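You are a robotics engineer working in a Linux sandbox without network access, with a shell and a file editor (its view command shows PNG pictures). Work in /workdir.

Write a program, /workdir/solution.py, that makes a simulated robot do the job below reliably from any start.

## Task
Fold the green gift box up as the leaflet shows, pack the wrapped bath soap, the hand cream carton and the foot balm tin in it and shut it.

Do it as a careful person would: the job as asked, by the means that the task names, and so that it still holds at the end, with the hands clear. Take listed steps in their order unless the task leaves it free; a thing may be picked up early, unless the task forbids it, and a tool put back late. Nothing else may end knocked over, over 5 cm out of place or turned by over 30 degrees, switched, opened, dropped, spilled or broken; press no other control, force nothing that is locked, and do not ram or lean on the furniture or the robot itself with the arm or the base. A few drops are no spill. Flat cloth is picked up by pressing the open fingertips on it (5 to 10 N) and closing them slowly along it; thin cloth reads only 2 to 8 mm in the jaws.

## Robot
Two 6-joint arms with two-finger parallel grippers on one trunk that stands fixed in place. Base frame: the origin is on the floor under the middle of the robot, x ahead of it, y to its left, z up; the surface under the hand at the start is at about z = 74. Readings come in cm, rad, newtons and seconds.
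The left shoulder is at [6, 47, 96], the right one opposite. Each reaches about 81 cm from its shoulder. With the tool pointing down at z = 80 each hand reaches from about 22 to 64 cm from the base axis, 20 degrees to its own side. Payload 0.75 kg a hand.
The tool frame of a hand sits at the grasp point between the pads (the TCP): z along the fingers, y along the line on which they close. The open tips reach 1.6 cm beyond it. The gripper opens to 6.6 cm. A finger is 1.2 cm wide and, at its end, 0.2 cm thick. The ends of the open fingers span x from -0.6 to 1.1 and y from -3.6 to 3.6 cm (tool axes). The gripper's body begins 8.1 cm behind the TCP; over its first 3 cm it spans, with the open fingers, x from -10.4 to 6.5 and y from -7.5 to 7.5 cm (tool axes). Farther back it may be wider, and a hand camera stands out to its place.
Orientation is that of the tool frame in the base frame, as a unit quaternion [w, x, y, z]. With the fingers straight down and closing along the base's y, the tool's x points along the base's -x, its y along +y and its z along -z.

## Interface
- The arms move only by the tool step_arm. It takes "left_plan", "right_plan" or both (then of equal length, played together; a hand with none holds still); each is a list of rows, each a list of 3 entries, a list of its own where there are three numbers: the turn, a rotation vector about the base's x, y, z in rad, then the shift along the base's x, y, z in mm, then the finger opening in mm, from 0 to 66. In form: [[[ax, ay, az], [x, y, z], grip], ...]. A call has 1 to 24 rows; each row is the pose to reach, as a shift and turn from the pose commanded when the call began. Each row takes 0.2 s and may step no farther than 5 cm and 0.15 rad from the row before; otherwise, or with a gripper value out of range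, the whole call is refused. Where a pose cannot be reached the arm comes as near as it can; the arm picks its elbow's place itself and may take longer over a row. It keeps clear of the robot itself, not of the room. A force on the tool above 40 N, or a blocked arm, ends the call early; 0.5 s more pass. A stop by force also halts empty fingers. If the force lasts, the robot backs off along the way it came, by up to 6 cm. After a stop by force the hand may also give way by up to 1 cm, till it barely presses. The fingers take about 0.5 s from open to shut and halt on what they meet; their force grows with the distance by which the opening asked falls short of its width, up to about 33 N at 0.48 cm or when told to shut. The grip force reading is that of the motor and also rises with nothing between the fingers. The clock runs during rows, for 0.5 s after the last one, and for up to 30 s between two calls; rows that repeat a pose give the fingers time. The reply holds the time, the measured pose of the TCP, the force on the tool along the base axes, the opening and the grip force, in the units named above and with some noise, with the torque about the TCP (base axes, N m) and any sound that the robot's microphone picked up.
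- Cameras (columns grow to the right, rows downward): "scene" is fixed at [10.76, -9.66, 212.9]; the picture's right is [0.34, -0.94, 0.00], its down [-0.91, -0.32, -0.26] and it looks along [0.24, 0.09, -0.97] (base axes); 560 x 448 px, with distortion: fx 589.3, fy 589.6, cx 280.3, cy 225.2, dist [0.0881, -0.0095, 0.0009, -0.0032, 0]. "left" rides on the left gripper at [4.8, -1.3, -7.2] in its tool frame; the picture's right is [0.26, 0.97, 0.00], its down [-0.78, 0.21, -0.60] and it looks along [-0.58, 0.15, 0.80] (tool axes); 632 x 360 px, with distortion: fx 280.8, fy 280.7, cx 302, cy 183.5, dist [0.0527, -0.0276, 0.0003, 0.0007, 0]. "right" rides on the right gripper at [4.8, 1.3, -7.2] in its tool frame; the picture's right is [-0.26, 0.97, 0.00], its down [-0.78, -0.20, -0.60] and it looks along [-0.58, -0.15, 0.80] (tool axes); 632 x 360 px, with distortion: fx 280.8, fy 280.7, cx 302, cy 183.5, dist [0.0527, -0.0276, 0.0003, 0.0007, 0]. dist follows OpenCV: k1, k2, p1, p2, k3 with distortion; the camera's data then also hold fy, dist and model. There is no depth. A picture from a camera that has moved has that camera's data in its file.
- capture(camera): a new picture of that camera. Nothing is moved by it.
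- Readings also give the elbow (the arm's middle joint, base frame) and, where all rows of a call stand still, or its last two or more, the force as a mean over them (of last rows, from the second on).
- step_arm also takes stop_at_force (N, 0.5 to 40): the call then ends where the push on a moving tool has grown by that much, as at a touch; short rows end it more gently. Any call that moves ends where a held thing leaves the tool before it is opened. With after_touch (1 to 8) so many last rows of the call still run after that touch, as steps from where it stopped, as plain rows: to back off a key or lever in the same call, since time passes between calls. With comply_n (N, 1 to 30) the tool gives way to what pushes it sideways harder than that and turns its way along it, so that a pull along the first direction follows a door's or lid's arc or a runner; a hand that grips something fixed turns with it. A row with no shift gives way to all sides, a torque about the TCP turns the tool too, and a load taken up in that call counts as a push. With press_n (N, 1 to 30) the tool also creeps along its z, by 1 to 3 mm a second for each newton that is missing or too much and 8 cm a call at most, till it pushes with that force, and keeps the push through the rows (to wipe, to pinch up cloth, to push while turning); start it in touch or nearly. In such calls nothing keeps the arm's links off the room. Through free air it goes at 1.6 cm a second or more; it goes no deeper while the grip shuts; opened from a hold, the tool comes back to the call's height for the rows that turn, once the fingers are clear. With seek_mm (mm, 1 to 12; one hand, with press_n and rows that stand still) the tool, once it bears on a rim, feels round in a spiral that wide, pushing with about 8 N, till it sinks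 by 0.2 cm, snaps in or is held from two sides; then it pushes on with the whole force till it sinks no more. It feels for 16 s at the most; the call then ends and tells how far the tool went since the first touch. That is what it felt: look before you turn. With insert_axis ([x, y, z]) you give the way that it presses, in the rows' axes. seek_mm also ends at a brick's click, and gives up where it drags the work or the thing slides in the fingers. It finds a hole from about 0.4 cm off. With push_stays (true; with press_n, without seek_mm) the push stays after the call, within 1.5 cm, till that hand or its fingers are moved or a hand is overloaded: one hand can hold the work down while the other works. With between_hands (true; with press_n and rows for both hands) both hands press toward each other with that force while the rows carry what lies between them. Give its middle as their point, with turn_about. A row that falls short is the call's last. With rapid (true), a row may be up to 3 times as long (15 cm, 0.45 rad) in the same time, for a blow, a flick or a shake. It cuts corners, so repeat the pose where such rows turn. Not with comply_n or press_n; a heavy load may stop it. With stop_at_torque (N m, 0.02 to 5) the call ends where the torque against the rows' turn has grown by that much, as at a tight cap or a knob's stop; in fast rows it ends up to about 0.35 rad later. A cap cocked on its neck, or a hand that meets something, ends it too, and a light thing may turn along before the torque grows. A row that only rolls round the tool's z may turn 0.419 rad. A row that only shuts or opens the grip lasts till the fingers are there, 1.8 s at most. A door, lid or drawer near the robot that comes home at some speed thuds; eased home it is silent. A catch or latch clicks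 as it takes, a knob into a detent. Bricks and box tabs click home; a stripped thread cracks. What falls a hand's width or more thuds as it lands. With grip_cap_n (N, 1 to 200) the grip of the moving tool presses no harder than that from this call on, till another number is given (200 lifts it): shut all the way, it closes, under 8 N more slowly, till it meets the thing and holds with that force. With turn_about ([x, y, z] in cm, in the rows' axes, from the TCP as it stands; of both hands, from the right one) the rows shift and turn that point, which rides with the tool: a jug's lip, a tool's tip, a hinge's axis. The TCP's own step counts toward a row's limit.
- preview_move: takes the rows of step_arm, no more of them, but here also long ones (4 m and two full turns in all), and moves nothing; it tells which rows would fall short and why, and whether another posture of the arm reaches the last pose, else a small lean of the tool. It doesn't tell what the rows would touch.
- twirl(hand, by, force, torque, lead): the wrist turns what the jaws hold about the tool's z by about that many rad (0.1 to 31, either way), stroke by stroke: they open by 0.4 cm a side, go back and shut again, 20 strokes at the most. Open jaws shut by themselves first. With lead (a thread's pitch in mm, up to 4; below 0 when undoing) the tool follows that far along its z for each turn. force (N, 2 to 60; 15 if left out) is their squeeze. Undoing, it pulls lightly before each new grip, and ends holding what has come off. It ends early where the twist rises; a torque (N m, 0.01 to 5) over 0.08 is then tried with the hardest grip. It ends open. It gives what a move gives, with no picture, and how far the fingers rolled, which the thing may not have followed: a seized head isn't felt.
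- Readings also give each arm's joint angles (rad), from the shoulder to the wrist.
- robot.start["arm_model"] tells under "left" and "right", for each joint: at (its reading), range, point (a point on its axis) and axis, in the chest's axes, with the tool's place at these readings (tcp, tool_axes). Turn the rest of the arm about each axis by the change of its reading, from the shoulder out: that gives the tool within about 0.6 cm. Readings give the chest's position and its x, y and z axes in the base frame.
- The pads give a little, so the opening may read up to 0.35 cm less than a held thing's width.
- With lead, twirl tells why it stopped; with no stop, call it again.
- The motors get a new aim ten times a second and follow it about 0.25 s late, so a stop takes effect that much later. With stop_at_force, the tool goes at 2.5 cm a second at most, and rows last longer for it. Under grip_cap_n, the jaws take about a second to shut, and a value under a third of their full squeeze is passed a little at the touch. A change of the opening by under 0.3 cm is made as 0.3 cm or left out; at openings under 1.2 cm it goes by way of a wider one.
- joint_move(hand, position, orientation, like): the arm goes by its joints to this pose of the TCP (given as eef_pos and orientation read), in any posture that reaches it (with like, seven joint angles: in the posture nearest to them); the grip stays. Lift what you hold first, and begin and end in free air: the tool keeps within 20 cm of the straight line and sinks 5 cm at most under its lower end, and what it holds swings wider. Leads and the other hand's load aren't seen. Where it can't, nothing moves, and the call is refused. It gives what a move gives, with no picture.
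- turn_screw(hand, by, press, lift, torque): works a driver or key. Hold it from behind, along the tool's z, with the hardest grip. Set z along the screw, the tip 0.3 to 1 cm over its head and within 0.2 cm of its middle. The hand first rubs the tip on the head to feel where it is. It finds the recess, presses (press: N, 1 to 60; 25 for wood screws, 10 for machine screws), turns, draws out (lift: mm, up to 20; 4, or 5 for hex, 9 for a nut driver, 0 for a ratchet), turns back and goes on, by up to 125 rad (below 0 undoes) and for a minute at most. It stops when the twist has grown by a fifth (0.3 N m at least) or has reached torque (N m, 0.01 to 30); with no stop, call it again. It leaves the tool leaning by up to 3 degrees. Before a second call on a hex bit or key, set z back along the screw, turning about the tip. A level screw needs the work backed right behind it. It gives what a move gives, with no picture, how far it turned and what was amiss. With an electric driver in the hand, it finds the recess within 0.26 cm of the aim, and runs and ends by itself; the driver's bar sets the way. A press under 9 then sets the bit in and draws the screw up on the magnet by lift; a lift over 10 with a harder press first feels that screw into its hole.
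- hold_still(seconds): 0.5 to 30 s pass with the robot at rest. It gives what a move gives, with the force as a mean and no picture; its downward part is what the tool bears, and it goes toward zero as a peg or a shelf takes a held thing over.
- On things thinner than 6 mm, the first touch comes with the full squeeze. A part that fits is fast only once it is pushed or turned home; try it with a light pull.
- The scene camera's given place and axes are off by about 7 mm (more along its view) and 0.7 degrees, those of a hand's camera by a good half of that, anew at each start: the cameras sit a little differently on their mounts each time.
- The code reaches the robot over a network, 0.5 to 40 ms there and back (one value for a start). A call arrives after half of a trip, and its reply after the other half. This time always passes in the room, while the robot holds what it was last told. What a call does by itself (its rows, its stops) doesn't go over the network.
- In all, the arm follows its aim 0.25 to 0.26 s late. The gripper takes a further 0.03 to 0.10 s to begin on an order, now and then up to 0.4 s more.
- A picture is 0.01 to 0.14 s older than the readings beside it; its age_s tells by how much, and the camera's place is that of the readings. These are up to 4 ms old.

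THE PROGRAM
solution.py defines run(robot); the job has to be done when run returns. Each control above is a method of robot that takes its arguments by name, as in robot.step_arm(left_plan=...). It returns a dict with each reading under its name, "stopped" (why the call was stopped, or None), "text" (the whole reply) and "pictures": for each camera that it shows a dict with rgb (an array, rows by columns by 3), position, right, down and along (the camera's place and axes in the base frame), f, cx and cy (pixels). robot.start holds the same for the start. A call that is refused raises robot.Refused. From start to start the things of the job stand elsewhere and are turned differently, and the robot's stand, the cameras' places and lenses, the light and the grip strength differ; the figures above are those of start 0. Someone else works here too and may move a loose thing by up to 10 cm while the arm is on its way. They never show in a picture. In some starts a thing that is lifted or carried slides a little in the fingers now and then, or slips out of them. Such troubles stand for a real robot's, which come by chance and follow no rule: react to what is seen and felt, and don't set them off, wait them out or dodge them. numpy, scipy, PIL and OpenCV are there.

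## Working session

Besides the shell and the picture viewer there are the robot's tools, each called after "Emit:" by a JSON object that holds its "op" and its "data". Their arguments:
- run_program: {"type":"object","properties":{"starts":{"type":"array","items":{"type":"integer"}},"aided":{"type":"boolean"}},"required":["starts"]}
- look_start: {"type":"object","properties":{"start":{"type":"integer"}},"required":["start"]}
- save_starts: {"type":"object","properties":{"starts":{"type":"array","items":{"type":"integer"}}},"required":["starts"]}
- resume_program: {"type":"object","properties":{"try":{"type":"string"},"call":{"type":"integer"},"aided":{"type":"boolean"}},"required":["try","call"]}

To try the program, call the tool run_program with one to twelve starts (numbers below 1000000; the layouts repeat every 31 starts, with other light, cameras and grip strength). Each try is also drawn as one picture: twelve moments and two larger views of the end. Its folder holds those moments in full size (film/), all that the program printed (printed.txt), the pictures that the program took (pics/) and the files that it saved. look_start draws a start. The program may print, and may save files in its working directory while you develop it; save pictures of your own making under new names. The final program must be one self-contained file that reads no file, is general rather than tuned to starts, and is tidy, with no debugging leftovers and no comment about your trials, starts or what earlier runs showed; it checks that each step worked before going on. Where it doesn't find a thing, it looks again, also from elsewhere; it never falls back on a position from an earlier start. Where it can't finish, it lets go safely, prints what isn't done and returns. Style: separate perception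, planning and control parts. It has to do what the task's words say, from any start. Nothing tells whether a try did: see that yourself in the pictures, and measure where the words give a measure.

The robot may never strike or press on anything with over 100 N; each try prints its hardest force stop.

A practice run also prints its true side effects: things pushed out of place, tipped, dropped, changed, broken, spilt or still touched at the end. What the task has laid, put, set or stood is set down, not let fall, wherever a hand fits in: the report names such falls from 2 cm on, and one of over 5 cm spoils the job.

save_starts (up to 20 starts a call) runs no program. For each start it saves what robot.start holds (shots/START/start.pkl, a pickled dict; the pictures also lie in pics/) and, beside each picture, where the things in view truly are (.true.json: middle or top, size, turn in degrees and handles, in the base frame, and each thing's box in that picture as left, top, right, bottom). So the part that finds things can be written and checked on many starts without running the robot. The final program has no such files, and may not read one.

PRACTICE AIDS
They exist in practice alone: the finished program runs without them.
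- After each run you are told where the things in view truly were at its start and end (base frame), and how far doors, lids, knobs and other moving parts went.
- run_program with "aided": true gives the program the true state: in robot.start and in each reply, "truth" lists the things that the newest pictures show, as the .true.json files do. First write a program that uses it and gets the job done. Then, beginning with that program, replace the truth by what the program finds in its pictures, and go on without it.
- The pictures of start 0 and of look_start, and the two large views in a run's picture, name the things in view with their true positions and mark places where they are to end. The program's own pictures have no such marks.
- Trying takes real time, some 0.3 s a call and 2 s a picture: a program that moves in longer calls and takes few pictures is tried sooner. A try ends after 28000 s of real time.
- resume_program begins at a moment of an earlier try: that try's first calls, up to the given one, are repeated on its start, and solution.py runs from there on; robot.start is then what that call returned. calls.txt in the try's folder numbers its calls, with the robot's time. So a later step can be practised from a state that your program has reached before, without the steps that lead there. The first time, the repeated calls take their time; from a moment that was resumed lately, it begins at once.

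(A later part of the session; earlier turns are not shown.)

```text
truly, at the start (base frame, cm): green gift box middle [42.7, 12.9, 74.1], turned 13.0 degrees; wrapped bath soap middle [57.4, -27.0, 75.1], turned 100.0 degrees; green gift box inside top [42.7, 13.0, 74.3], turned 13.0 degrees; hand cream carton middle [37.3, -25.2, 75.1], turned -78.0 degrees; foot balm tin middle [57.9, -15.3, 75.1], turned 105.0 degrees; green gift box left side middle [30.7, 10.0, 74.1], turned to 0.0 degrees (shut 90.0, open 0.0); green gift box left front ear middle [33.3, -0.9, 74.1], turned to -0.0 degrees (shut 90.0, open 0.0); green gift box front wall middle [45.3, 1.8, 74.1], turned to -0.0 degrees (shut 90.0, open 0.0); green gift box wall top middle [46.0, -1.1, 74.1], turned to -0.0 degrees (shut 90.0, open 0.0); green gift box inner wall middle [46.6, -3.9, 74.1], turned to -0.0 degrees (shut 90.0, open 0.0); green gift box left back ear middle [28.2, 21.0, 74.1], turned to 0.0 degrees (shut 90.0, open 0.0); green gift box back wall middle [40.1, 23.9, 74.1], turned to -0.0 degrees (shut 90.0, open 0.0); green gift box right side middle [54.7, 15.7, 74.1], turned to 0.0 degrees (shut 90.0, open 0.0); green gift box right front ear middle [57.2, 4.7, 74.1], turned to -0.0 degrees (shut 90.0, open 0.0); green gift box right back ear middle [52.1, 26.6, 74.1], turned to 0.0 degrees (shut 90.0, open 0.0); green gift box left lid wing middle [26.6, 32.2, 74.1], turned to 0.0 degrees (shut 90.0, open 0.0)
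truly, at the end (base frame, cm): green gift box middle [35.5, 1.4, 74.1], turned -5.0 degrees; wrapped bath soap middle [38.2, -1.0, 75.4], turned 84.0 degrees; foot balm tin middle [37.9, 6.5, 75.4], turned 172.0 degrees; green gift box back wall middle [36.3, 10.2, 76.8], turned to 88.2 degrees (shut 90.0, open 0.0); green gift box wall top middle [34.8, -6.9, 79.5], turned to 87.0 degrees (shut 90.0, open 0.0); green gift box front wall middle [34.8, -7.2, 76.8], turned to 89.5 degrees (shut 90.0, open 0.0); green gift box right back ear middle [43.0, 9.1, 76.8], turned to 89.5 degrees (shut 90.0, open 0.0); green gift box inner wall middle [34.8, -6.5, 76.9], turned to 92.3 degrees (shut 90.0, open 0.0); green gift box right front ear middle [41.5, -7.5, 76.8], turned to 89.6 degrees (shut 90.0, open 0.0); green gift box lid flap middle [34.9, -6.1, 76.6], turned to 85.8 degrees (shut 90.0, open 0.0)
truly, parts that move: green gift box left side turns from 90 (shut) to 0 (open) degrees: 0 at the start, 0 to 146.9 on the way, 89.6 at the end; green gift box left front ear turns from 90 (shut) to 0 (open) degrees: -0 at the start, -33 to 160.8 on the way, 89.6 at the end; green gift box front wall turns from 90 (shut) to 0 (open) degrees: -0 at the start, -0.1 to 90.5 on the way, 89.5 at the end; green gift box wall top turns from 90 (shut) to 0 (open) degrees: -0 at the start, -0.2 to 97.6 on the way, 87 at the end; green gift box inner wall turns from 90 (shut) to 0 (open) degrees: -0 at the start, -0.1 to 109.5 on the way, 92.3 at the end; green gift box left back ear turns from 90 (shut) to 0 (open) degrees: 0 at the start, -32.9 to 159.2 on the way, 89.5 at the end; green gift box back wall turns from 90 (shut) to 0 (open) degrees: -0 at the start, -1.7 to 90.5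 on the way, 88.2 at the end; green gift box right side turns from 90 (shut) to 0 (open) degrees: 0 at the start, 0 to 143.9 on the way, 89.6 at the end
Trying again: a move was stopped: stopped in row 3 (left hand): the force on the tool passed its limit at 40 N (the readings are from after the stop); the commanded pose is now the measured one.
The box is folded, packed and shut.

start 439: the program ran to its end; ended at 1309 s after 687 calls; force stops 0; side effects: none; picture: runs/150_start439/film.png
truly, at the start (base frame, cm): green gift box middle [38.0, 3.6, 74.1], turned 27.0 degrees; wrapped bath soap middle [50.9, -31.3, 75.1], turned -172.0 degrees; green gift box inside top [37.9, 3.7, 74.3], turned 27.0 degrees; hand cream carton middle [37.6, -39.4, 75.1], turned 121.0 degrees; foot balm tin middle [40.6, -24.5, 75.1], turned 101.0 degrees; green gift box left side middle [27.0, -1.9, 74.1], turned to 0.0 degrees (shut 90.0, open 0.0); green gift box front wall middle [43.1, -6.5, 74.1], turned to -0.0 degrees (shut 90.0, open 0.0); green gift box left front ear middle [32.0, -12.0, 74.1], turned to -0.0 degrees (shut 90.0, open 0.0); green gift box back wall middle [32.9, 13.7, 74.1], turned to -0.0 degrees (shut 90.0, open 0.0); green gift box wall top middle [44.4, -9.2, 74.1], turned to -0.0 degrees (shut 90.0, open 0.0); green gift box left back ear middle [21.9, 8.1, 74.1], turned to 0.0 degrees (shut 90.0, open 0.0); green gift box inner wall middle [45.7, -11.8, 74.1], turned to -0.0 degrees (shut 90.0, open 0.0); green gift box right side middle [49.0, 9.1, 74.1], turned to -0.0 degrees (shut 90.0, open 0.0); green gift box right front ear middle [54.0, -1.0, 74.1], turned to -0.0 degrees (shut 90.0, open 0.0); green gift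 box right back ear middle [43.9, 19.2, 74.1], turned to 0.0 degrees (shut 90.0, open 0.0); green gift box lid middle [28.1, 23.4, 74.1], turned to -0.0 degrees (shut 90.0, open 0.0)
truly, at the end (base frame, cm): green gift box middle [34.4, -1.6, 74.1], turned -9.0 degrees; wrapped bath soap middle [36.4, -4.4, 75.4], turned -99.0 degrees; green gift box wall top middle [33.1, -9.8, 79.5], turned to 87.5 degrees (shut 90.0, open 0.0); green gift box front wall middle [33.0, -10.2, 76.8], turned to 89.5 degrees (shut 90.0, open 0.0); green gift box right front ear middle [39.7, -10.9, 76.8], turned to 89.6 degrees (shut 90.0, open 0.0); green gift box inner wall middle [33.1, -9.5, 76.9], turned to 91.7 degrees (shut 90.0, open 0.0); green gift box lid flap middle [33.2, -9.0, 76.8], turned to 86.1 degrees (shut 90.0, open 0.0); green gift box back wall middle [35.7, 7.1, 76.8], turned to 87.7 degrees (shut 90.0, open 0.0)
truly, parts that move: green gift box left side turns from 90 (shut) to 0 (open) degrees: 0 at the start, 0 to 143.9 on the way, 89.6 at the end; green gift box front wall turns from 90 (shut) to 0 (open) degrees: -0 at the start, -0.1 to 90.5 on the way, 89.5 at the end; green gift box left front ear turns from 90 (shut) to 0 (open) degrees: -0 at the start, -16 to 160.8 on the way, 89.6 at the end; green gift box back wall turns from 90 (shut) to 0 (open) degrees: -0 at the start, -1.7 to 90.6 on the way, 87.7 at the end; green gift box wall top turns from 90 (shut) to 0 (open) degrees: -0 at the start, -0.1 to 94.7 on the way, 87.5 at the end; green gift box left back ear turns from 90 (shut) to 0 (open) degrees: 0 at the start, -16.2 to 158.9 on the way, 89.5 at the end; green gift box inner wall turns from 90 (shut) to 0 (open) degrees: -0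 at the start, -0.1 to 110.9 on the way, 91.7 at the end; green gift box right side turns from 90 (shut) to 0 (open) degrees: -0 at the start, -0 to 144.9 on the way, 89.6 at the end
The box is folded, packed and shut.

start 440: the program ran to its end; ended at 1381 s after 729 calls; force stops 1, the hardest at 40 N; side effects: none; picture: runs/150_start440/film.png
truly, at the start (base frame, cm): green gift box middle [40.2, 26.1, 74.1], turned 16.0 degrees; wrapped bath soap middle [45.4, -5.7, 75.1], turned 22.0 degrees; green gift box inside top [40.2, 26.3, 74.3], turned 16.0 degrees; hand cream carton middle [28.1, -1.1, 75.1], turned 148.0 degrees; foot balm tin middle [34.6, -12.2, 75.1], turned 27.0 degrees; green gift box back wall middle [37.2, 37.1, 74.1], turned to -0.0 degrees (shut 90.0, open 0.0); green gift box left side middle [28.4, 22.8, 74.1], turned to 0.0 degrees (shut 90.0, open 0.0); green gift box left front ear middle [31.4, 12.0, 74.1], turned to -0.0 degrees (shut 90.0, open 0.0); green gift box inner wall middle [44.9, 9.5, 74.1], turned to -0.0 degrees (shut 90.0, open 0.0); green gift box front wall middle [43.3, 15.2, 74.1], turned to -0.0 degrees (shut 90.0, open 0.0); green gift box right side middle [52.1, 29.5, 74.1], turned to 0.0 degrees (shut 90.0, open 0.0); green gift box wall top middle [44.1, 12.4, 74.1], turned to -0.0 degrees (shut 90.0, open 0.0); green gift box left back ear middle [25.4, 33.7, 74.1], turned to 0.0 degrees (shut 90.0, open 0.0); green gift box right back ear middle [49.0, 40.3, 74.1], turned to 0.0 degrees (shut 90.0, open 0.0); green gift box right front ear middle [55.1, 18.6, 74.1], turned to -0.0 degrees (shut 90.0, open 0.0); green gift box lid middle [34.3, 47.5, 74.1], turned to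 0.0 degrees (shut 90.0, open 0.0)
truly, at the end (base frame, cm): green gift box middle [34.9, 0.7, 74.1], turned -10.0 degrees; wrapped bath soap middle [37.2, -2.3, 75.4], turned -100.0 degrees; foot balm tin middle [37.4, 5.5, 75.4], turned -112.0 degrees; green gift box wall top middle [33.5, -7.6, 79.5], turned to 87.2 degrees (shut 90.0, open 0.0); leaflet middle [67.7, 31.4, 87.3], turned -88.0 degrees; green gift box back wall middle [36.4, 9.3, 76.8], turned to 87.6 degrees (shut 90.0, open 0.0); green gift box right front ear middle [40.1, -8.7, 76.8], turned to 89.6 degrees (shut 90.0, open 0.0); green gift box front wall middle [33.4, -7.9, 76.8], turned to 89.5 degrees (shut 90.0, open 0.0); green gift box inner wall middle [33.5, -7.2, 76.9], turned to 92.0 degrees (shut 90.0, open 0.0); green gift box lid flap middle [33.6, -6.7, 77.1], turned to 86.9 degrees (shut 90.0, open 0.0); green gift box right back ear middle [43.0, 7.7, 76.8], turned to 89.5 degrees (shut 90.0, open 0.0)
truly, parts that move: green gift box back wall turns from 90 (shut) to 0 (open) degrees: -0 at the start, -1.4 to 90.6 on the way, 87.6 at the end; green gift box left side turns from 90 (shut) to 0 (open) degrees: 0 at the start, 0 to 140.7 on the way, 89.6 at the end; green gift box left front ear turns from 90 (shut) to 0 (open) degrees: -0 at the start, -12.1 to 159.4 on the way, 89.6 at the end; green gift box inner wall turns from 90 (shut) to 0 (open) degrees: -0 at the start, -0.1 to 109.7 on the way, 92 at the end; green gift box front wall turns from 90 (shut) to 0 (open) degrees: -0 at the start, -0.1 to 90.6 on the way, 89.5 at the end; green gift box right side turns from 90 (shut) to 0 (open) degrees: 0 at the start, 0 to 147.5 on the way, 89.6 at the end; green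 gift box wall top turns from 90 (shut) to 0 (open) degrees: -0 at the start, -0.2 to 95.5 on the way, 87.2 at the end; green gift box left back ear turns from 90 (shut) to 0 (open) degrees: 0 at the start, -0.8 to 161.3 on the way, 90.1 at the end
Trying again: a move was stopped: stopped in row 10 (left hand): the force on the tool passed its limit at 40 N (the readings are from after the stop); the commanded pose is now the measured one.
The box is folded, packed and shut.

start 441: the program ran to its end; ended at 507 s after 306 calls; force stops 2, the hardest at 40 N; side effects: gb box flap is still touched; gb box right dust is still touched; picture: runs/150_start441/film.png
truly, at the start (base frame, cm): green gift box middle [27.5, 19.8, 74.1], turned 26.0 degrees; wrapped bath soap middle [26.1, -13.7, 75.1], turned 9.0 degrees; green gift box inside top [27.4, 19.9, 74.3], turned 26.0 degrees; hand cream carton middle [33.0, -6.4, 75.1], turned -1.0 degrees; foot balm tin middle [45.3, -5.1, 75.1], turned -60.0 degrees; green gift box right side middle [38.6, 25.1, 74.1], turned to 0.0 degrees (shut 90.0, open 0.0); green gift box right front ear middle [43.4, 15.0, 74.1], turned to -0.0 degrees (shut 90.0, open 0.0); green gift box right back ear middle [33.7, 35.3, 74.1], turned to 0.0 degrees (shut 90.0, open 0.0); green gift box front wall middle [32.4, 9.6, 74.1], turned to -0.0 degrees (shut 90.0, open 0.0); green gift box back wall middle [22.6, 30.0, 74.1], turned to -0.0 degrees (shut 90.0, open 0.0); leaflet middle [60.9, 27.7, 87.3], turned -86.0 degrees; green gift box inner wall middle [34.9, 4.2, 74.1], turned to -0.0 degrees (shut 90.0, open 0.0); green gift box wall top middle [33.7, 6.9, 74.1], turned to -0.0 degrees (shut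 90.0, open 0.0); green gift box left front ear middle [21.3, 4.3, 74.1], turned to -0.0 degrees (shut 90.0, open 0.0); green gift box left side middle [16.4, 14.5, 74.1], turned to 0.0 degrees (shut 90.0, open 0.0); green gift box right lid wing middle [27.9, 44.9, 74.1], turned to 0.0 degrees (shut 90.0, open 0.0)
truly, at the end (base frame, cm): green gift box middle [39.3, -25.6, 76.6], turned 109.0 degrees; wrapped bath soap middle [41.6, -38.3, 75.1], turned 0.0 degrees; green gift box inside top [39.1, -25.6, 76.8], turned 109.0 degrees; hand cream carton middle [57.1, -38.4, 75.1], turned -179.0 degrees; green gift box left lid wing middle [23.9, -43.4, 83.2], turned to 0.5 degrees (shut 90.0, open 0.0); green gift box left back ear middle [32.9, -40.4, 79.1], turned to 0.2 degrees (shut 90.0, open 0.0); green gift box lid flap middle [13.0, -35.8, 90.2], turned to 0.7 degrees (shut 90.0, open 0.0); green gift box lid middle [20.4, -32.8, 83.7], turned to 30.8 degrees (shut 90.0, open 0.0); green gift box back wall middle [28.7, -29.4, 78.2], turned to 0.2 degrees (shut 90.0, open 0.0); green gift box left side middle [43.4, -36.6, 77.5], turned to 39.2 degrees (shut 90.0, open 0.0); green gift box right lid wing middle [16.4, -22.3, 84.7], turned to 2.0 degrees (shut 90.0, open 0.0); green gift box right back ear middle [25.8, -19.8, 81.5], turned to -0.4 degrees (shut 90.0, open 0.0); green gift box right side middle [36.3, -16.0, 79.9], turned to 77.5 degrees (shut 90.0, open 0.0); green gift box left front ear middle [53.9, -32.8, 76.0], turned to 0.2 degrees (shut 90.0, open 0.0); leaflet middle [60.9, 27.7, 87.3], turned -86.0 degrees; green gift box front wall middle [49.8, -21.7, 75.2], turned to 2.0 degrees (shut 90.0, open 0.0)
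truly, parts that move: green gift box right side turns from 90 (shut) to 0 (open) degrees: 0 at the start, 0 to 141.8 on the way, 77.5 at the end; green gift box right front ear turns from 90 (shut) to 0 (open) degrees: -0 at the start, -14.9 to 0.1 on the way, -0.4 at the end; green gift box right back ear turns from 90 (shut) to 0 (open) degrees: 0 at the start, -14.9 to 0.3 on the way, -0.4 at the end; green gift box front wall turns from 90 (shut) to 0 (open) degrees: -0 at the start, -0 to 2.1 on the way, 2 at the end; green gift box back wall turns from 90 (shut) to 0 (open) degrees: -0 at the start, -6.5 to 2.4 on the way, 0.2 at the end; green gift box inner wall turns from 90 (shut) to 0 (open) degrees: -0 at the start, -0.1 to 2.3 on the way, 2.2 at the end; green gift box wall top turns from 90 (shut) to 0 (open) degrees: -0 at the start, -0.1 to 3.2 on the way, 2.7 at the end; green gift box left front ear turns from 90 (shut) to 0 (open) degrees: -0 at the start, -0 to 0.2 on the way, 0.2 at the end
Trying again: a move was stopped: stopped in row 11 (right hand): the force on the tool passed its limit at 40 N (the readings are from after the stop); the commanded pose is now the measured one.
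Trying again: a move was stopped: stopped in row 3 (right hand): the force on the tool passed its limit at 40 N (the readings are from after the stop); the commanded pose is now the measured one.
Trying again: the left hand has no clear way.
Stopped: the soap is nowhere to be seen. Not done: raise the second side; fold the right back ear in; fold the left back ear in; fold the right front ear in; fold the left front ear in; roll the front wall over the ears; fold the right lid wing; fold the left lid wing; fold the lid flap; raise the back wall and the lid; pack the soap; pack the carton; pack the tin; see that the goods are in the box; shut the lid.

start 442: the program ran to its end; ended at 1464 s after 823 calls; force stops 1, the hardest at 40 N; side effects: none; picture: runs/150_start442/film.png
truly, at the start (base frame, cm): green gift box middle [31.1, 22.9, 74.1], turned 2.0 degrees; wrapped bath soap middle [57.0, -13.3, 75.1], turned 51.0 degrees; green gift box inside top [31.1, 23.1, 74.3], turned 2.0 degrees; hand cream carton middle [27.3, -12.5, 75.1], turned 58.0 degrees; foot balm tin middle [37.2, 0.1, 75.1], turned -174.0 degrees; green gift box right side middle [43.4, 23.3, 74.1], turned to 0.0 degrees (shut 90.0, open 0.0); green gift box inner wall middle [31.7, 5.7, 74.1], turned to -0.0 degrees (shut 90.0, open 0.0); green gift box right back ear middle [43.0, 34.6, 74.1], turned to 0.0 degrees (shut 90.0, open 0.0); leaflet middle [62.9, 27.7, 87.3], turned -91.0 degrees; green gift box wall top middle [31.6, 8.6, 74.1], turned to -0.0 degrees (shut 90.0, open 0.0); green gift box back wall middle [30.7, 34.2, 74.1], turned to -0.0 degrees (shut 90.0, open 0.0); green gift box front wall middle [31.5, 11.6, 74.1], turned to -0.0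 degrees (shut 90.0, open 0.0); green gift box right front ear middle [43.7, 12.1, 74.1], turned to -0.0 degrees (shut 90.0, open 0.0); green gift box right lid wing middle [41.5, 45.8, 74.1], turned to 0.0 degrees (shut 90.0, open 0.0); green gift box left front ear middle [19.2, 11.2, 74.1], turned to -0.0 degrees (shut 90.0, open 0.0); green gift box lid middle [30.3, 45.0, 74.1], turned to 0.0 degrees (shut 90.0, open 0.0)
truly, at the end (base frame, cm): green gift box middle [40.0, -1.0, 74.1], turned 12.0 degrees; wrapped bath soap middle [43.0, -3.0, 75.4], turned 103.0 degrees; foot balm tin middle [40.7, 4.2, 75.4], turned -95.0 degrees; leaflet middle [62.9, 27.7, 87.3], turned -91.0 degrees; green gift box wall top middle [41.7, -9.2, 79.5], turned to 86.1 degrees (shut 90.0, open 0.0); green gift box front wall middle [41.8, -9.5, 76.8], turned to 89.5 degrees (shut 90.0, open 0.0); green gift box inner wall middle [41.6, -8.8, 76.9], turned to 93.1 degrees (shut 90.0, open 0.0); green gift box lid flap middle [41.5, -8.4, 76.6], turned to 85.8 degrees (shut 90.0, open 0.0); green gift box back wall middle [38.2, 7.5, 76.8], turned to 88.2 degrees (shut 90.0, open 0.0); green gift box right back ear middle [44.9, 8.5, 76.8], turned to 89.5 degrees (shut 90.0, open 0.0); green gift box right front ear middle [48.3, -7.8, 76.8], turned to 89.6 degrees (shut 90.0, open 0.0)
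truly, parts that move: green gift box right side turns from 90 (shut) to 0 (open) degrees: 0 at the start, 0 to 142.9 on the way, 89.6 at the end; green gift box inner wall turns from 90 (shut) to 0 (open) degrees: -0 at the start, -0.1 to 116.6 on the way, 93.1 at the end; green gift box right back ear turns from 90 (shut) to 0 (open) degrees: 0 at the start, -17.9 to 160.2 on the way, 89.5 at the end; green gift box wall top turns from 90 (shut) to 0 (open) degrees: -0 at the start, -0.1 to 90.1 on the way, 86.1 at the end; green gift box back wall turns from 90 (shut) to 0 (open) degrees: -0 at the start, -1.4 to 90.8 on the way, 88.2 at the end; green gift box front wall turns from 90 (shut) to 0 (open) degrees: -0 at the start, -0.1 to 90.6 on the way, 89.5 at the end; green gift box right front ear turns from 90 (shut) to 0 (open) degrees: -0 at the start, -17.9 to 158.4 on the way, 89.6 at the end; green gift box right lid wing turns from 90 (shut) to 0 (open) degrees: 0 at the start, 0 to 160.6 on the way, 90.1 at the end
Trying again: a move was stopped: stopped in row 3 (right hand): the force on the tool passed its limit at 40 N (the readings are from after the stop); the commanded pose is now the measured one.
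The box is folded, packed and shut.

start 443: the program ran to its end; ended at 1253 s after 680 calls; force stops 0; side effects: none; picture: runs/150_start443/film.png
truly, at the start (base frame, cm): green gift box middle [42.3, 9.1, 74.1], turned -9.0 degrees; wrapped bath soap middle [57.8, -26.6, 75.1], turned -98.0 degrees; green gift box inside top [42.3, 9.2, 74.3], turned -9.0 degrees; hand cream carton middle [44.4, -17.0, 75.1], turned 7.0 degrees; foot balm tin middle [37.0, -38.7, 75.1], turned -144.0 degrees; green gift box front wall middle [40.5, -2.1, 74.1], turned to -0.0 degrees (shut 90.0, open 0.0); green gift box left front ear middle [28.4, -0.1, 74.1], turned to -0.0 degrees (shut 90.0, open 0.0); green gift box wall top middle [40.0, -5.1, 74.1], turned to -0.0 degrees (shut 90.0, open 0.0); green gift box left side middle [30.1, 11.0, 74.1], turned to 0.0 degrees (shut 90.0, open 0.0); green gift box inner wall middle [39.6, -8.0, 74.1], turned to -0.0 degrees (shut 90.0, open 0.0); green gift box right front ear middle [52.7, -4.0, 74.1], turned to -0.0 degrees (shut 90.0, open 0.0); green gift box right side middle [54.4, 7.1, 74.1], turned to 0.0 degrees (shut 90.0, open 0.0); green gift box left back ear middle [31.9, 22.1, 74.1], turned to 0.0 degrees (shut 90.0, open 0.0); green gift box back wall middle [44.0, 20.3, 74.1], turned to -0.0 degrees (shut 90.0, open 0.0); green gift box right back ear middle [56.2, 18.3, 74.1], turned to 0.0 degrees (shut 90.0, open 0.0); green gift box lid middle [45.7, 30.9, 74.1], turned to 0.0 degrees (shut 90.0, open 0.0)
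truly, at the end (base frame, cm): green gift box middle [38.3, 0.2, 74.1], turned -8.0 degrees; wrapped bath soap middle [40.7, -2.4, 75.4], turned -98.0 degrees; foot balm tin middle [40.9, 5.1, 75.4], turned -121.0 degrees; green gift box wall top middle [37.1, -8.0, 79.5], turned to 86.1 degrees (shut 90.0, open 0.0); green gift box front wall middle [37.1, -8.4, 76.8], turned to 89.5 degrees (shut 90.0, open 0.0); green gift box inner wall middle [37.2, -7.7, 76.9], turned to 93.1 degrees (shut 90.0, open 0.0); green gift box right front ear middle [43.8, -9.0, 76.8], turned to 89.6 degrees (shut 90.0, open 0.0); green gift box lid flap middle [37.2, -7.2, 77.2], turned to 87.4 degrees (shut 90.0, open 0.0); green gift box back wall middle [39.6, 8.9, 76.8], turned to 87.6 degrees (shut 90.0, open 0.0); green gift box right back ear middle [46.2, 7.5, 76.8], turned to 89.5 degrees (shut 90.0, open 0.0)
truly, parts that move: green gift box front wall turns from 90 (shut) to 0 (open) degrees: -0 at the start, -0.1 to 90.5 on the way, 89.5 at the end; green gift box left front ear turns from 90 (shut) to 0 (open) degrees: -0 at the start, -17.6 to 161.4 on the way, 89.6 at the end; green gift box wall top turns from 90 (shut) to 0 (open) degrees: -0 at the start, -0.1 to 97.6 on the way, 86.1 at the end; green gift box left side turns from 90 (shut) to 0 (open) degrees: 0 at the start, 0 to 142 on the way, 89.6 at the end; green gift box inner wall turns from 90 (shut) to 0 (open) degrees: -0 at the start, -0.1 to 111.9 on the way, 93.1 at the end; green gift box right front ear turns from 90 (shut) to 0 (open) degrees: -0 at the start, -21.1 to 160 on the way, 89.6 at the end; green gift box right side turns from 90 (shut) to 0 (open) degrees: 0 at the start, 0 to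 144.1 on the way, 89.6 at the end; green gift box left back ear turns from 90 (shut) to 0 (open) degrees: 0 at the start, -17.6 to 158.8 on the way, 89.5 at the end
The box is folded, packed and shut.
```

View /workdir/runs/150_start441/film.png

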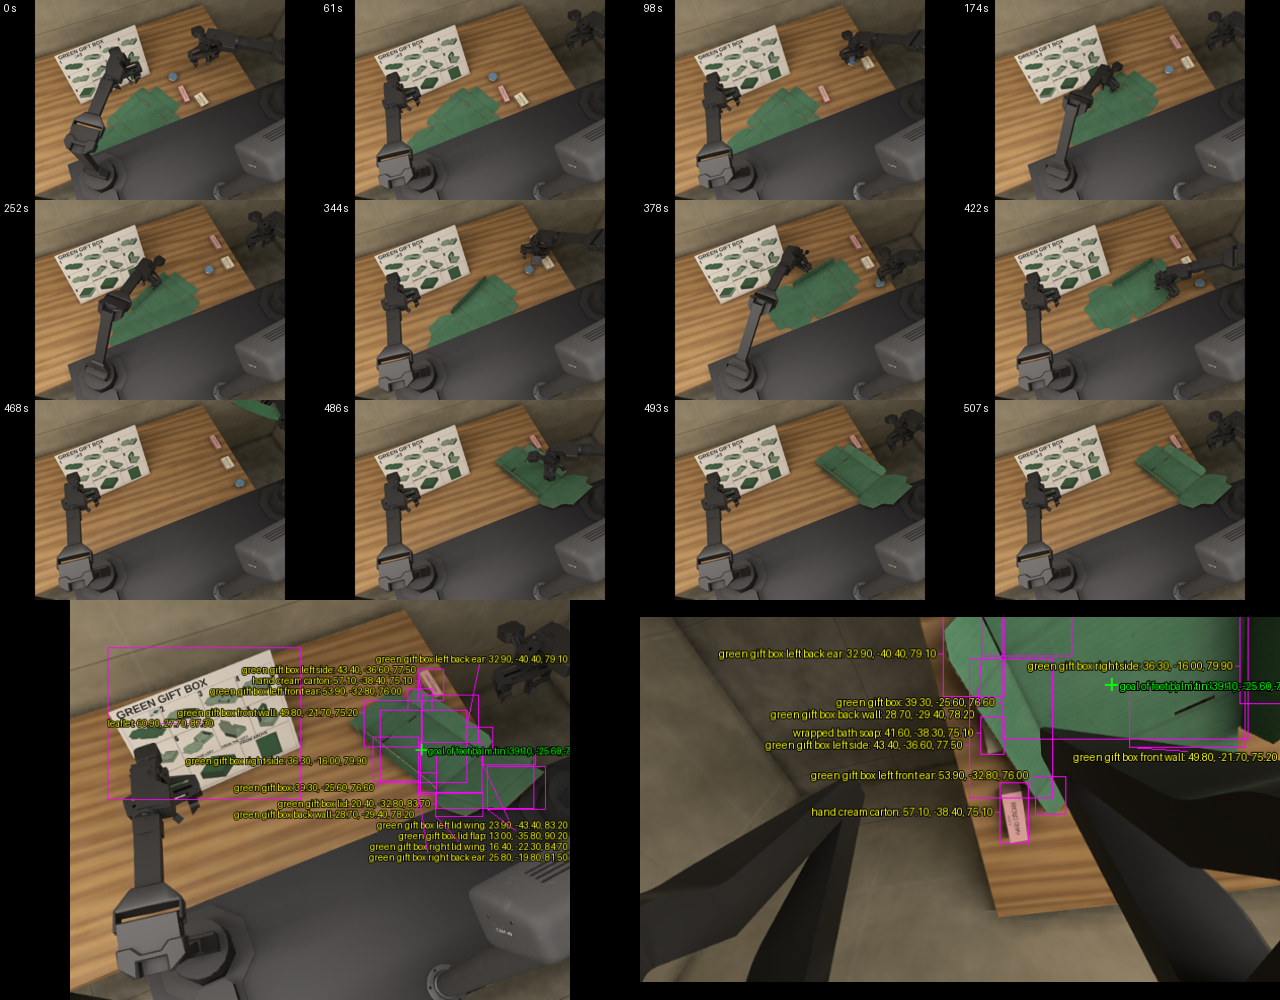

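```bash
cd /workdir && python3 dev/ends.py 150; cat runs/150_start441/printed.txt; sed -n 170,310p runs/150_start441/calls.txt | cut -c1-220
```

```text
Trying again: a move was stopped: stopped in row 11 (right hand): the force on the tool passed its limit at 40 N (the readings are from after the stop); the commanded pose is now the measured one.
Trying again: a move was stopped: stopped in row 3 (right hand): the force on the tool passed its limit at 40 N (the readings are from after the stop); the commanded pose is now the measured one.
Trying again: the left hand has no clear way.
Stopped: the soap is nowhere to be seen. Not done: raise the second side; fold the right back ear in; fold the left back ear in; fold the right front ear in; fold the left front ear in; roll the front wall over the ears; fold the right lid wing; fold the left lid wing; fold the lid flap; raise the back wall and the lid; pack the soap; pack the carton; pack the tin; see that the goods are in the box; shut the lid.
170 309.4 s step_arm
171 313.9 s step_arm
172 313.9 s capture
173 313.9 s capture
174 316.6 s step_arm
175 317.7 s step_arm
176 318.6 s step_arm
177 320.1 s step_arm
178 323.1 s step_arm
179 328.4 s step_arm
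180 332.9 s step_arm
181 333.0 s capture
182 333.0 s capture
183 338.0 s step_arm
184 338.3 s capture
185 343.6 s step_arm
186 343.6 s capture
187 343.6 s capture
188 345.0 s step_arm
189 345.9 s step_arm
190 346.8 s step_arm
191 348.1 s step_arm
192 350.7 s step_arm
193 351.8 s step_arm
194 356.5 s step_arm
195 357.4 s step_arm
196 359.1 s step_arm
197 360.7 s step_arm
198 361.8 s step_arm
199 363.5 s step_arm
200 363.5 s capture
201 367.7 s step_arm
202 367.7 s capture
203 367.7 s capture
204 369.7 s step_arm
205 371.0 s step_arm
206 375.7 s step_arm
207 377.6 s step_arm
208 377.6 s capture
209 377.6 s capture
210 377.9 s capture
211 381.5 s step_arm
212 384.4 s step_arm
213 384.4 s capture
214 384.5 s capture
215 387.1 s step_arm
216 388.2 s step_arm
217 389.1 s step_arm
218 390.0 s step_arm
219 390.9 s step_arm
220 392.4 s step_arm
221 395.4 s step_arm
222 397.9 s step_arm
223 402.7 s step_arm
224 403.6 s step_arm
225 404.5 s step_arm
226 405.8 s step_arm
227 408.8 s step_arm
228 408.8 s capture
229 413.2 s step_arm
230 413.2 s capture
231 413.3 s capture
232 415.3 s capture
233 420.6 s step_arm
234 421.8 s step_arm
235 421.8 s capture
236 421.8 s capture
237 424.2 s step_arm
238 425.3 s step_arm
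239 426.2 s step_arm
240 427.1 s step_arm
241 428.6 s step_arm
242 431.8 s step_arm
243 436.5 s step_arm
244 441.0 s step_arm
245 441.0 s capture
246 441.1 s capture
247 444.1 s step_arm
248 445.2 s step_arm
249 446.1 s step_arm
250 447.7 s step_arm
251 450.2 s step_arm
252 454.9 s step_arm
253 455.9 s step_arm
254 456.8 s step_arm
255 457.9 s step_arm
256 459.2 s step_arm
257 462.8 s step_arm
258 462.8 s capture
259 464.6 s capture
260 467.6 s step_arm
261 467.6 s capture
262 467.7 s capture
263 472.7 s step_arm
264 472.8 s capture
265 474.7 s step_arm
266 474.7 s capture
267 474.7 s capture
268 476.3 s step_arm
269 477.2 s step_arm
270 478.1 s step_arm
271 479.0 s step_arm
272 480.4 s step_arm
273 482.1 s step_arm
274 483.2 s step_arm
275 483.2 s capture
276 483.2 s capture
277 483.2 s capture
278 485.0 s step_arm
279 485.0 s capture
280 485.0 s capture
281 486.4 s step_arm
282 486.4 s capture
283 486.4 s capture
284 488.5 s step_arm
285 488.5 s capture
286 488.6 s capture
287 490.5 s step_arm
288 490.5 s capture
289 490.5 s capture
290 493.3 s step_arm
291 493.3 s capture
292 493.3 s capture
293 496.1 s step_arm
294 496.1 s capture
295 496.1 s capture
296 497.8 s step_arm
297 497.9 s capture
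298 497.9 s capture
299 498.8 s step_arm
300 499.7 s step_arm
301 501.1 s step_arm
302 502.0 s step_arm
303 502.9 s step_arm
304 504.2 s step_arm
305 505.9 s step_arm
306 507.1 s step_arm
```

View /workdir/tmp/ends.png

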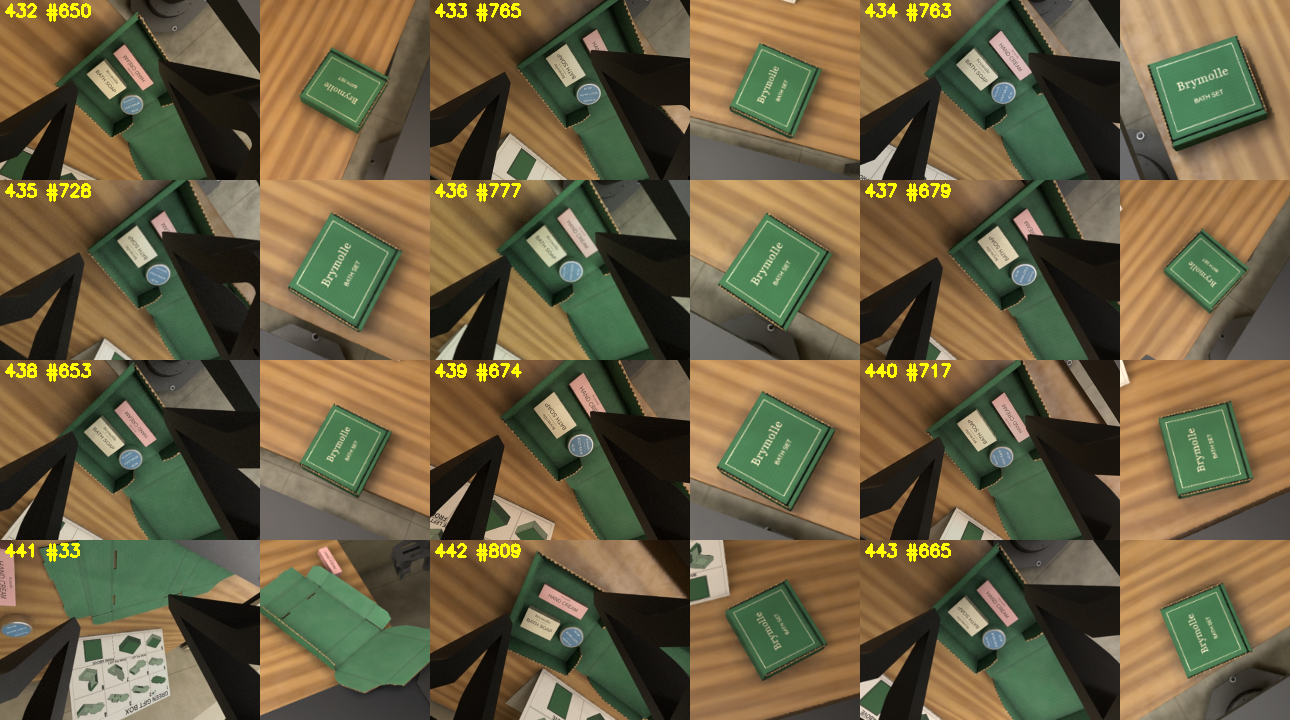

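```bash
cd /workdir && ls runs/150_start441/pics | grep png | awk -F_ '$1>=228 && $1<=290' | tr '\n' ' '; echo; cat dev/v2.py | head -40; wc -l src/*; cat dev/wrap.py; cat dev/stub.py; cat dev/sub.py
```

```text
229_right.png 231_scene.png 232_left.png 237_scene.png 238_left.png 239_scene.png 242_scene.png 243_right.png 258_scene.png 260_scene.png 261_right.png 262_scene.png 265_scene.png 266_right.png 275_scene.png 276_right.png 288_scene.png 289_scene.png 
import sys,pickle,glob,cv2,numpy as np; sys.path.insert(0,'/workdir/dev')
from view import montage,bright
def load(run):
    r=str(run).split('_'); d=[x for x in sorted(glob.glob(f'/workdir/runs/{int(r[0]):03d}_*')) if len(r)<2 or x.endswith('start'+r[1])][0]
    L=pickle.load(open(d+'/log2.pkl','rb'))
    for e in L: e['pic']['rgb']=cv2.imdecode(e['pic']['rgb'],1)
    return L
if __name__=='__main__':
    L=load(sys.argv[1]); sel=eval(sys.argv[2]); cols=int(sys.argv[3]) if len(sys.argv)>3 else 3; sc=float(sys.argv[4]) if len(sys.argv)>4 else 0.7
    ims=[]
    for e in L:
        if e['n'] not in sel: continue
        im=e['pic']['rgb'][:,:,::-1]
        if e['cam']!='scene': im=im[::-1,::-1]
        else: im=im[60:420]
        im=bright(im.copy()); cv2.putText(im,f"#{e['n']} {e['cam']} {e['tag']}",(4,18),0,0.6,(0,255,255),2); ims.append(im)
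    montage(ims,cols,sc)
    94 src/a_head.py
   284 src/b_model.py
   475 src/c_see.py
   556 src/d_plan.py
   199 src/e_control.py
   335 src/f_skills.py
   465 src/g_job.py
  2408 total
"""dev wrapper: logging, truth comparison, checkpoints"""
import sys,pickle,glob,time,traceback,re; sys.path.insert(0,'/workdir/dev')
import numpy as np, prog, model
from prog import *
np.set_printoptions(precision=1,suppress=True,linewidth=220)
def ab(k): return ''.join(w[0] for w in k.split())
NAMES={'soap':'wrapped bath soap','carton':'hand cream carton','tin':'foot balm tin'}
class Spy:
    def __init__(s,robot): s.r=robot; s.start=robot.start; s.Refused=robot.Refused; s.n=0; s.truth={}; s.note(robot.start); s.pics=[]; s.job=None; s.verbose=False; s.last=robot.start
    def note(s,r):
        for t in r.get('truth',[]) or []: s.truth[t['name'].replace('green gift box ','')]=dict(t,n=s.n)
    def __getattr__(s,tool):
        def f(**kw):
            r=getattr(s.r,tool)(**kw); s.n+=1; s.note(r)
            if tool!='capture': s.last=r
            ex=[l for l in r['text'].split('\n') if not l.startswith(('t:','left_','right_','chest','left joints','right joints','stops so')) and l.strip()]
            ex=[e for e in ex if s.verbose or 'held thing left' not in e]
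            if ex and tool!='capture': print(f'    !{s.n}',[e[:110] for e in ex])
            if tool=='capture':
                c=kw['camera']; J=s.job
                p=dict(r['pictures'][c]); s.pics.append(dict(n=s.n,cam=c,pic=p,truth=dict(s.truth),tag='',state=pickle.dumps((J.eyes,J.room,J.hands.arms))))
            return r
        return f
    def tbox(s):
        if 'green gift box' not in s.truth: return None
        b=model.true_box(s.truth); return Box(*b.c[:2],np.degrees(b.a),{k:v for k,v in b.ang.items() if k!='floor'})
    def angles(s): return ' '.join(f"{ab(k)}={t['now']:.0f}" for k,t in sorted(s.truth.items()) if 'now' in t and abs(t['now'])>1.5)
class Dev(Job):
    def look(self,*hands,hinges=None,drift=0.8):
        S=self.hands.robot; t0=time.process_time()
        try: return super().look(*hands,hinges=hinges,drift=drift)
        finally:
            T=S.tbox(); b=self.box; who=sys._getframe(1).f_code.co_name
            for e in S.pics[-1-len(hands):]: e['tag']=who; e['box']=b; e['hinges']=hinges; e['drift']=drift
            o=f'  #{S.n} {who} {"".join(h[0] for h in hands)} {b.pose}'
            if T: o+=f' e{b.pose-T.pose} '+' '.join(f'{ab(k)}={b.angles[k]:.0f}/{T.angles[k]:.0f}' for k in hinges or {})
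            else: o+=' '+' '.join(f'{ab(k)}={b.angles[k]:.0f}' for k in hinges or {})
            for h in hands:
                a=self.hands[h]; p,R=forward(h,a.q+a.offsets); p2,R2=a.pose(); o+=f' trim{p2-p}{np.degrees(norm(to_rotvec(R2@R.T))):.1f}'
            print(o+f' w{prog.WRONG[-1]:.3f}')
    def spot_goods(self,views,names,near=None):
        m=super().spot_goods(views,names,near); S=self.hands.robot; o=''
        for n in names:
            if n in m: o+=f' {n}:-'; continue
            g=self.room.goods[n]; t=S.truth.get(NAMES[n]); o+=f' {n}{g.pose}'
            if t: d=g.pose-np.r_[t['centre'][:2],t['yaw']]; d[2]=wrap(d[2],180)*(n!='tin'); o+=f"e{d} z{t['centre'][2]} t{t['tilt']}"
        if names: print(f'  #{S.n} goods'+o)
        return m
    def move_box(self,plan,poses):
        print('  move',type(plan).__name__,plan.style,poses[0],'->',poses[-1]); return super().move_box(plan,poses)
    def choose(self,plans,beside=None):
        p=super().choose(plans,beside)
        if sys._getframe(1).f_code.co_name not in('<listcomp>','make_ready'): print('  plan',type(p).__name__,p.style,round(float(self.room.rate(p)),1),round(float(apart(p.balls(),beside.balls()).min()),1) if beside else '')
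        return p
    def bend_once(self,plan,peak,level):
        H=self.hands; f0=H.follow; S=H.robot; out=[]
        def follow(plans,**kw):
            try: f0(plans,**kw)
            finally:
                if sys._getframe(2).f_code.co_name=='bend_once':
                    a=H[plan.hand]; t=a.at(fingertip(-plan.sign,a.gap))
                    out.append('%d(%.1f %.1f g%d/%d)'%(norm(np.array(S.last[plan.hand+'_wrist_force'])),(plan.crease-t)@plan.out,t[2]-74,a.gap,a.squeeze))
        H.follow=follow
        try: return super().bend_once(plan,peak,level)
        finally: H.follow=f0; print('  stroke',round(peak),*out[1:-1])
    def tuck_flap(self,tuck,push,aim):
        H=self.hands; f0=H.follow; S=H.robot; out=[]
        def follow(plans,**kw):
            f0(plans,**kw); fr=sys._getframe(1); n=[fr.f_code.co_name,fr.f_back.f_code.co_name]
            if 'tuck_flap' in n and 'settle' not in n and 'back wall' in S.truth:
                H.capture('scene'); S.pics[-1]['tag']='tuck'; out.append('%d/%d'%(S.truth['back wall']['now']+S.truth['lid']['now']-90,S.truth['lid flap']['now']))
        H.follow=follow; print("  tuck from",self.box.angles["lid"],aim)
        try: super().tuck_flap(tuck,push,aim)
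        finally: H.follow=f0; print('  tuck',*out)
    def check_shut(self,least):
        try: super().check_shut(least)
        finally: print('  check',self.box.pose,'%.0f %.0f'%(self.box.angles['back wall'],self.box.angles['lid']),np.round(prog.WRONG[-2:],3).tolist(),self.hands.robot.angles())
    def peek(self,tag,cam='scene'):
        S=self.hands.robot; self.hands.capture(cam); S.pics[-1]['tag']=tag; T=S.tbox(); o=f'    #{S.n} {tag} '+S.angles()
        if T:
            o+=f' {T.pose}'
            for h in HANDS:
                a=self.hands[h]
                if not self.parked(h): o+=f" {h[0]}{T.to_local(a.at(TIPS))} g{a.gap:.0f}/{a.squeeze:.0f} F{np.array(S.last[h+'_wrist_force']).round().astype(int)}"
        print(o)
ERR=[]
_bear=Hands.take_bearings
def bear(s,hand):
    a=s[hand]; e=a.pose()[0]-a.goal.p; ERR.append(e)
    if norm(e)>1.2: print('    bearings',hand,e)
    _bear(s,hand)
Hands.take_bearings=bear
prog.WRONG=[0]
_tb=prog.track_box
def tb(*a):
    r=_tb(*a); prog.WRONG.append(r[1]); return r
prog.track_box=tb
def main(robot,resume=None,stop=None,cls=Dev,hook=None,quiet=False):
    S=Spy(robot); marks={}; first=0
    if resume:
        d=sorted(glob.glob(f'/workdir/runs/{resume[0]:03d}_*'))
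        d=[x for x in d if len(resume)<3 or x.endswith(f'start{resume[2]}')][0]
        marks=pickle.load(open(d+'/marks.pkl','rb')); first=resume[1]
        if first>20:
            e=[e for e in pickle.load(open(d+'/log2.pkl','rb')) if e['n']==first][0]; S.n=first; first=max(k for k,v in marks.items() if v[0]<=S.n)
            st=pickle.loads(e['state']); st[1].box=e.get('box',st[1].box); blob=pickle.dumps((*st,e['truth'],pickle.loads(marks[first][1])[4]))
        else: S.n,blob=marks[first]
        marks={k:v for k,v in marks.items() if k<=first}
        job=cls.__new__(cls); job.hands=Hands.__new__(Hands); job.hands.robot=S; job.hands.clicks=2*(first>8)
        job.eyes,job.room,job.hands.arms,truth,extra=pickle.loads(blob); job.__dict__.update(extra); S.truth={**truth,**S.truth}
    else: job=cls(S)
    S.job=job; t0=time.time()
    for k,v in dict(loose={},packed=set(),creased=set()).items(): job.__dict__.setdefault(k,v)
    job.room.__dict__.setdefault('cramped',[])
    import builtins; P=builtins.print; logf=open('log.txt','w')
    if quiet: builtins.print=lambda *a,**k:P(*a,**{**k,'file':logf,'flush':True})
    try:
        if hook: return hook(job)
        for i,(words,step) in enumerate(list(job.steps(robot.start.get('pictures')))):
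            if i<first: continue
            marks[i]=(S.n,pickle.dumps((job.eyes,job.room,job.hands.arms,S.truth,{k:v for k,v in job.__dict__.items() if k not in('eyes','room','hands')})))
            if stop is not None and i>=stop: break
            print(f'== {i} #{S.n} {words} [{time.time()-t0:.0f}s] {S.angles()}')
            job.persist(step)
            if i==1: print('  offsets',*[np.degrees(job.room.offsets[h]) for h in HANDS],'leaflet',job.room.leaflet.pose,'box e',job.box.pose-S.tbox().pose if S.tbox() else '')
        else: print('DONE',end=' ')
    except Exception as e:
        print('FAILED',repr(e)); 
        if not isinstance(e,Trouble): print(traceback.format_exc()[-1500:])
    finally:
        if ERR: print('travel err',np.percentile(norm(np.array(ERR)),[50,90,100]),np.mean(ERR,0))
        print(f'#{S.n} [{time.time()-t0:.0f}s]',S.angles()); pickle.dump(marks,open('marks.pkl','wb'))
        for e in S.pics: e['pic']['rgb']=cv2.imencode('.png',np.asarray(e['pic']['rgb']))[1]
        pickle.dump(S.pics,open('log2.pkl','wb'))
        if quiet:
            builtins.print=P; logf.close(); L=open('log.txt').read().split('\n'); step=''
            for l in L:
                if l.startswith('=='): step=l.split()[1]
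                if l.startswith(('Trying','FAILED')): print(step,l[:110])
            print(L[-2])
class Trace(Dev):
    """prints state after each go() made from the named functions"""
    who=('bend_once',); cam=None
    def install(self):
        H=self.hands; f0=H.follow; S=H.robot; me=self
        def follow(plans,**kw):
            f0(plans,**kw)
            fr=sys._getframe(1); names=[]
            while fr and len(names)<4: names.append((fr.f_code.co_name,fr.f_lineno)); fr=fr.f_back
            hit=[n for n in names[:2] if n[0] in me.who]
            if hit and 'settle' not in [n[0] for n in names] and 'travel' not in [n[0] for n in names]:
                h=list(plans)[0]; a=H[h]; H.capture(me.cam or h); S.pics[-1]['tag']=f'{hit[0][0]}:{hit[0][1]}'
                b=me.box; np.set_printoptions(precision=2)
                print(f"      #{S.n} L{hit[0][1]} {h[0]} +{b.to_local(a.at(fingertip(1,a.gap)))} -{b.to_local(a.at(fingertip(-1,a.gap)))} g{a.gap:.0f}/{a.goal.gap:.0f}/{a.squeeze:.0f} F{np.array(S.last[h+'_wrist_force']).round().astype(int)} T{S.tbox().pose} "+' '.join(f"{ab(k)}={S.truth[k]['now']:.0f}" for k in me.show)); np.set_printoptions(precision=1)
        H.follow=follow
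import sys; sys.path.insert(0,'/workdir/dev')
from wrap import *
def run(robot): main(robot,quiet=True)
def sub(p,*pairs):
    p='/workdir/src/'+p+'.py'; s=open(p).read()
    for a,b in pairs:
        assert s.count(a)==1,(p,a,s.count(a)); s=s.replace(a,b)
    open(p,'w').write(s)
def cut(p,a,b,new):
    p='/workdir/src/'+p+'.py'; s=open(p).read(); assert s.count(a)==1,(a,s.count(a)); i=s.index(a); j=s.index(b,i+1)
    open(p,'w').write(s[:i]+new+s[j:])
```

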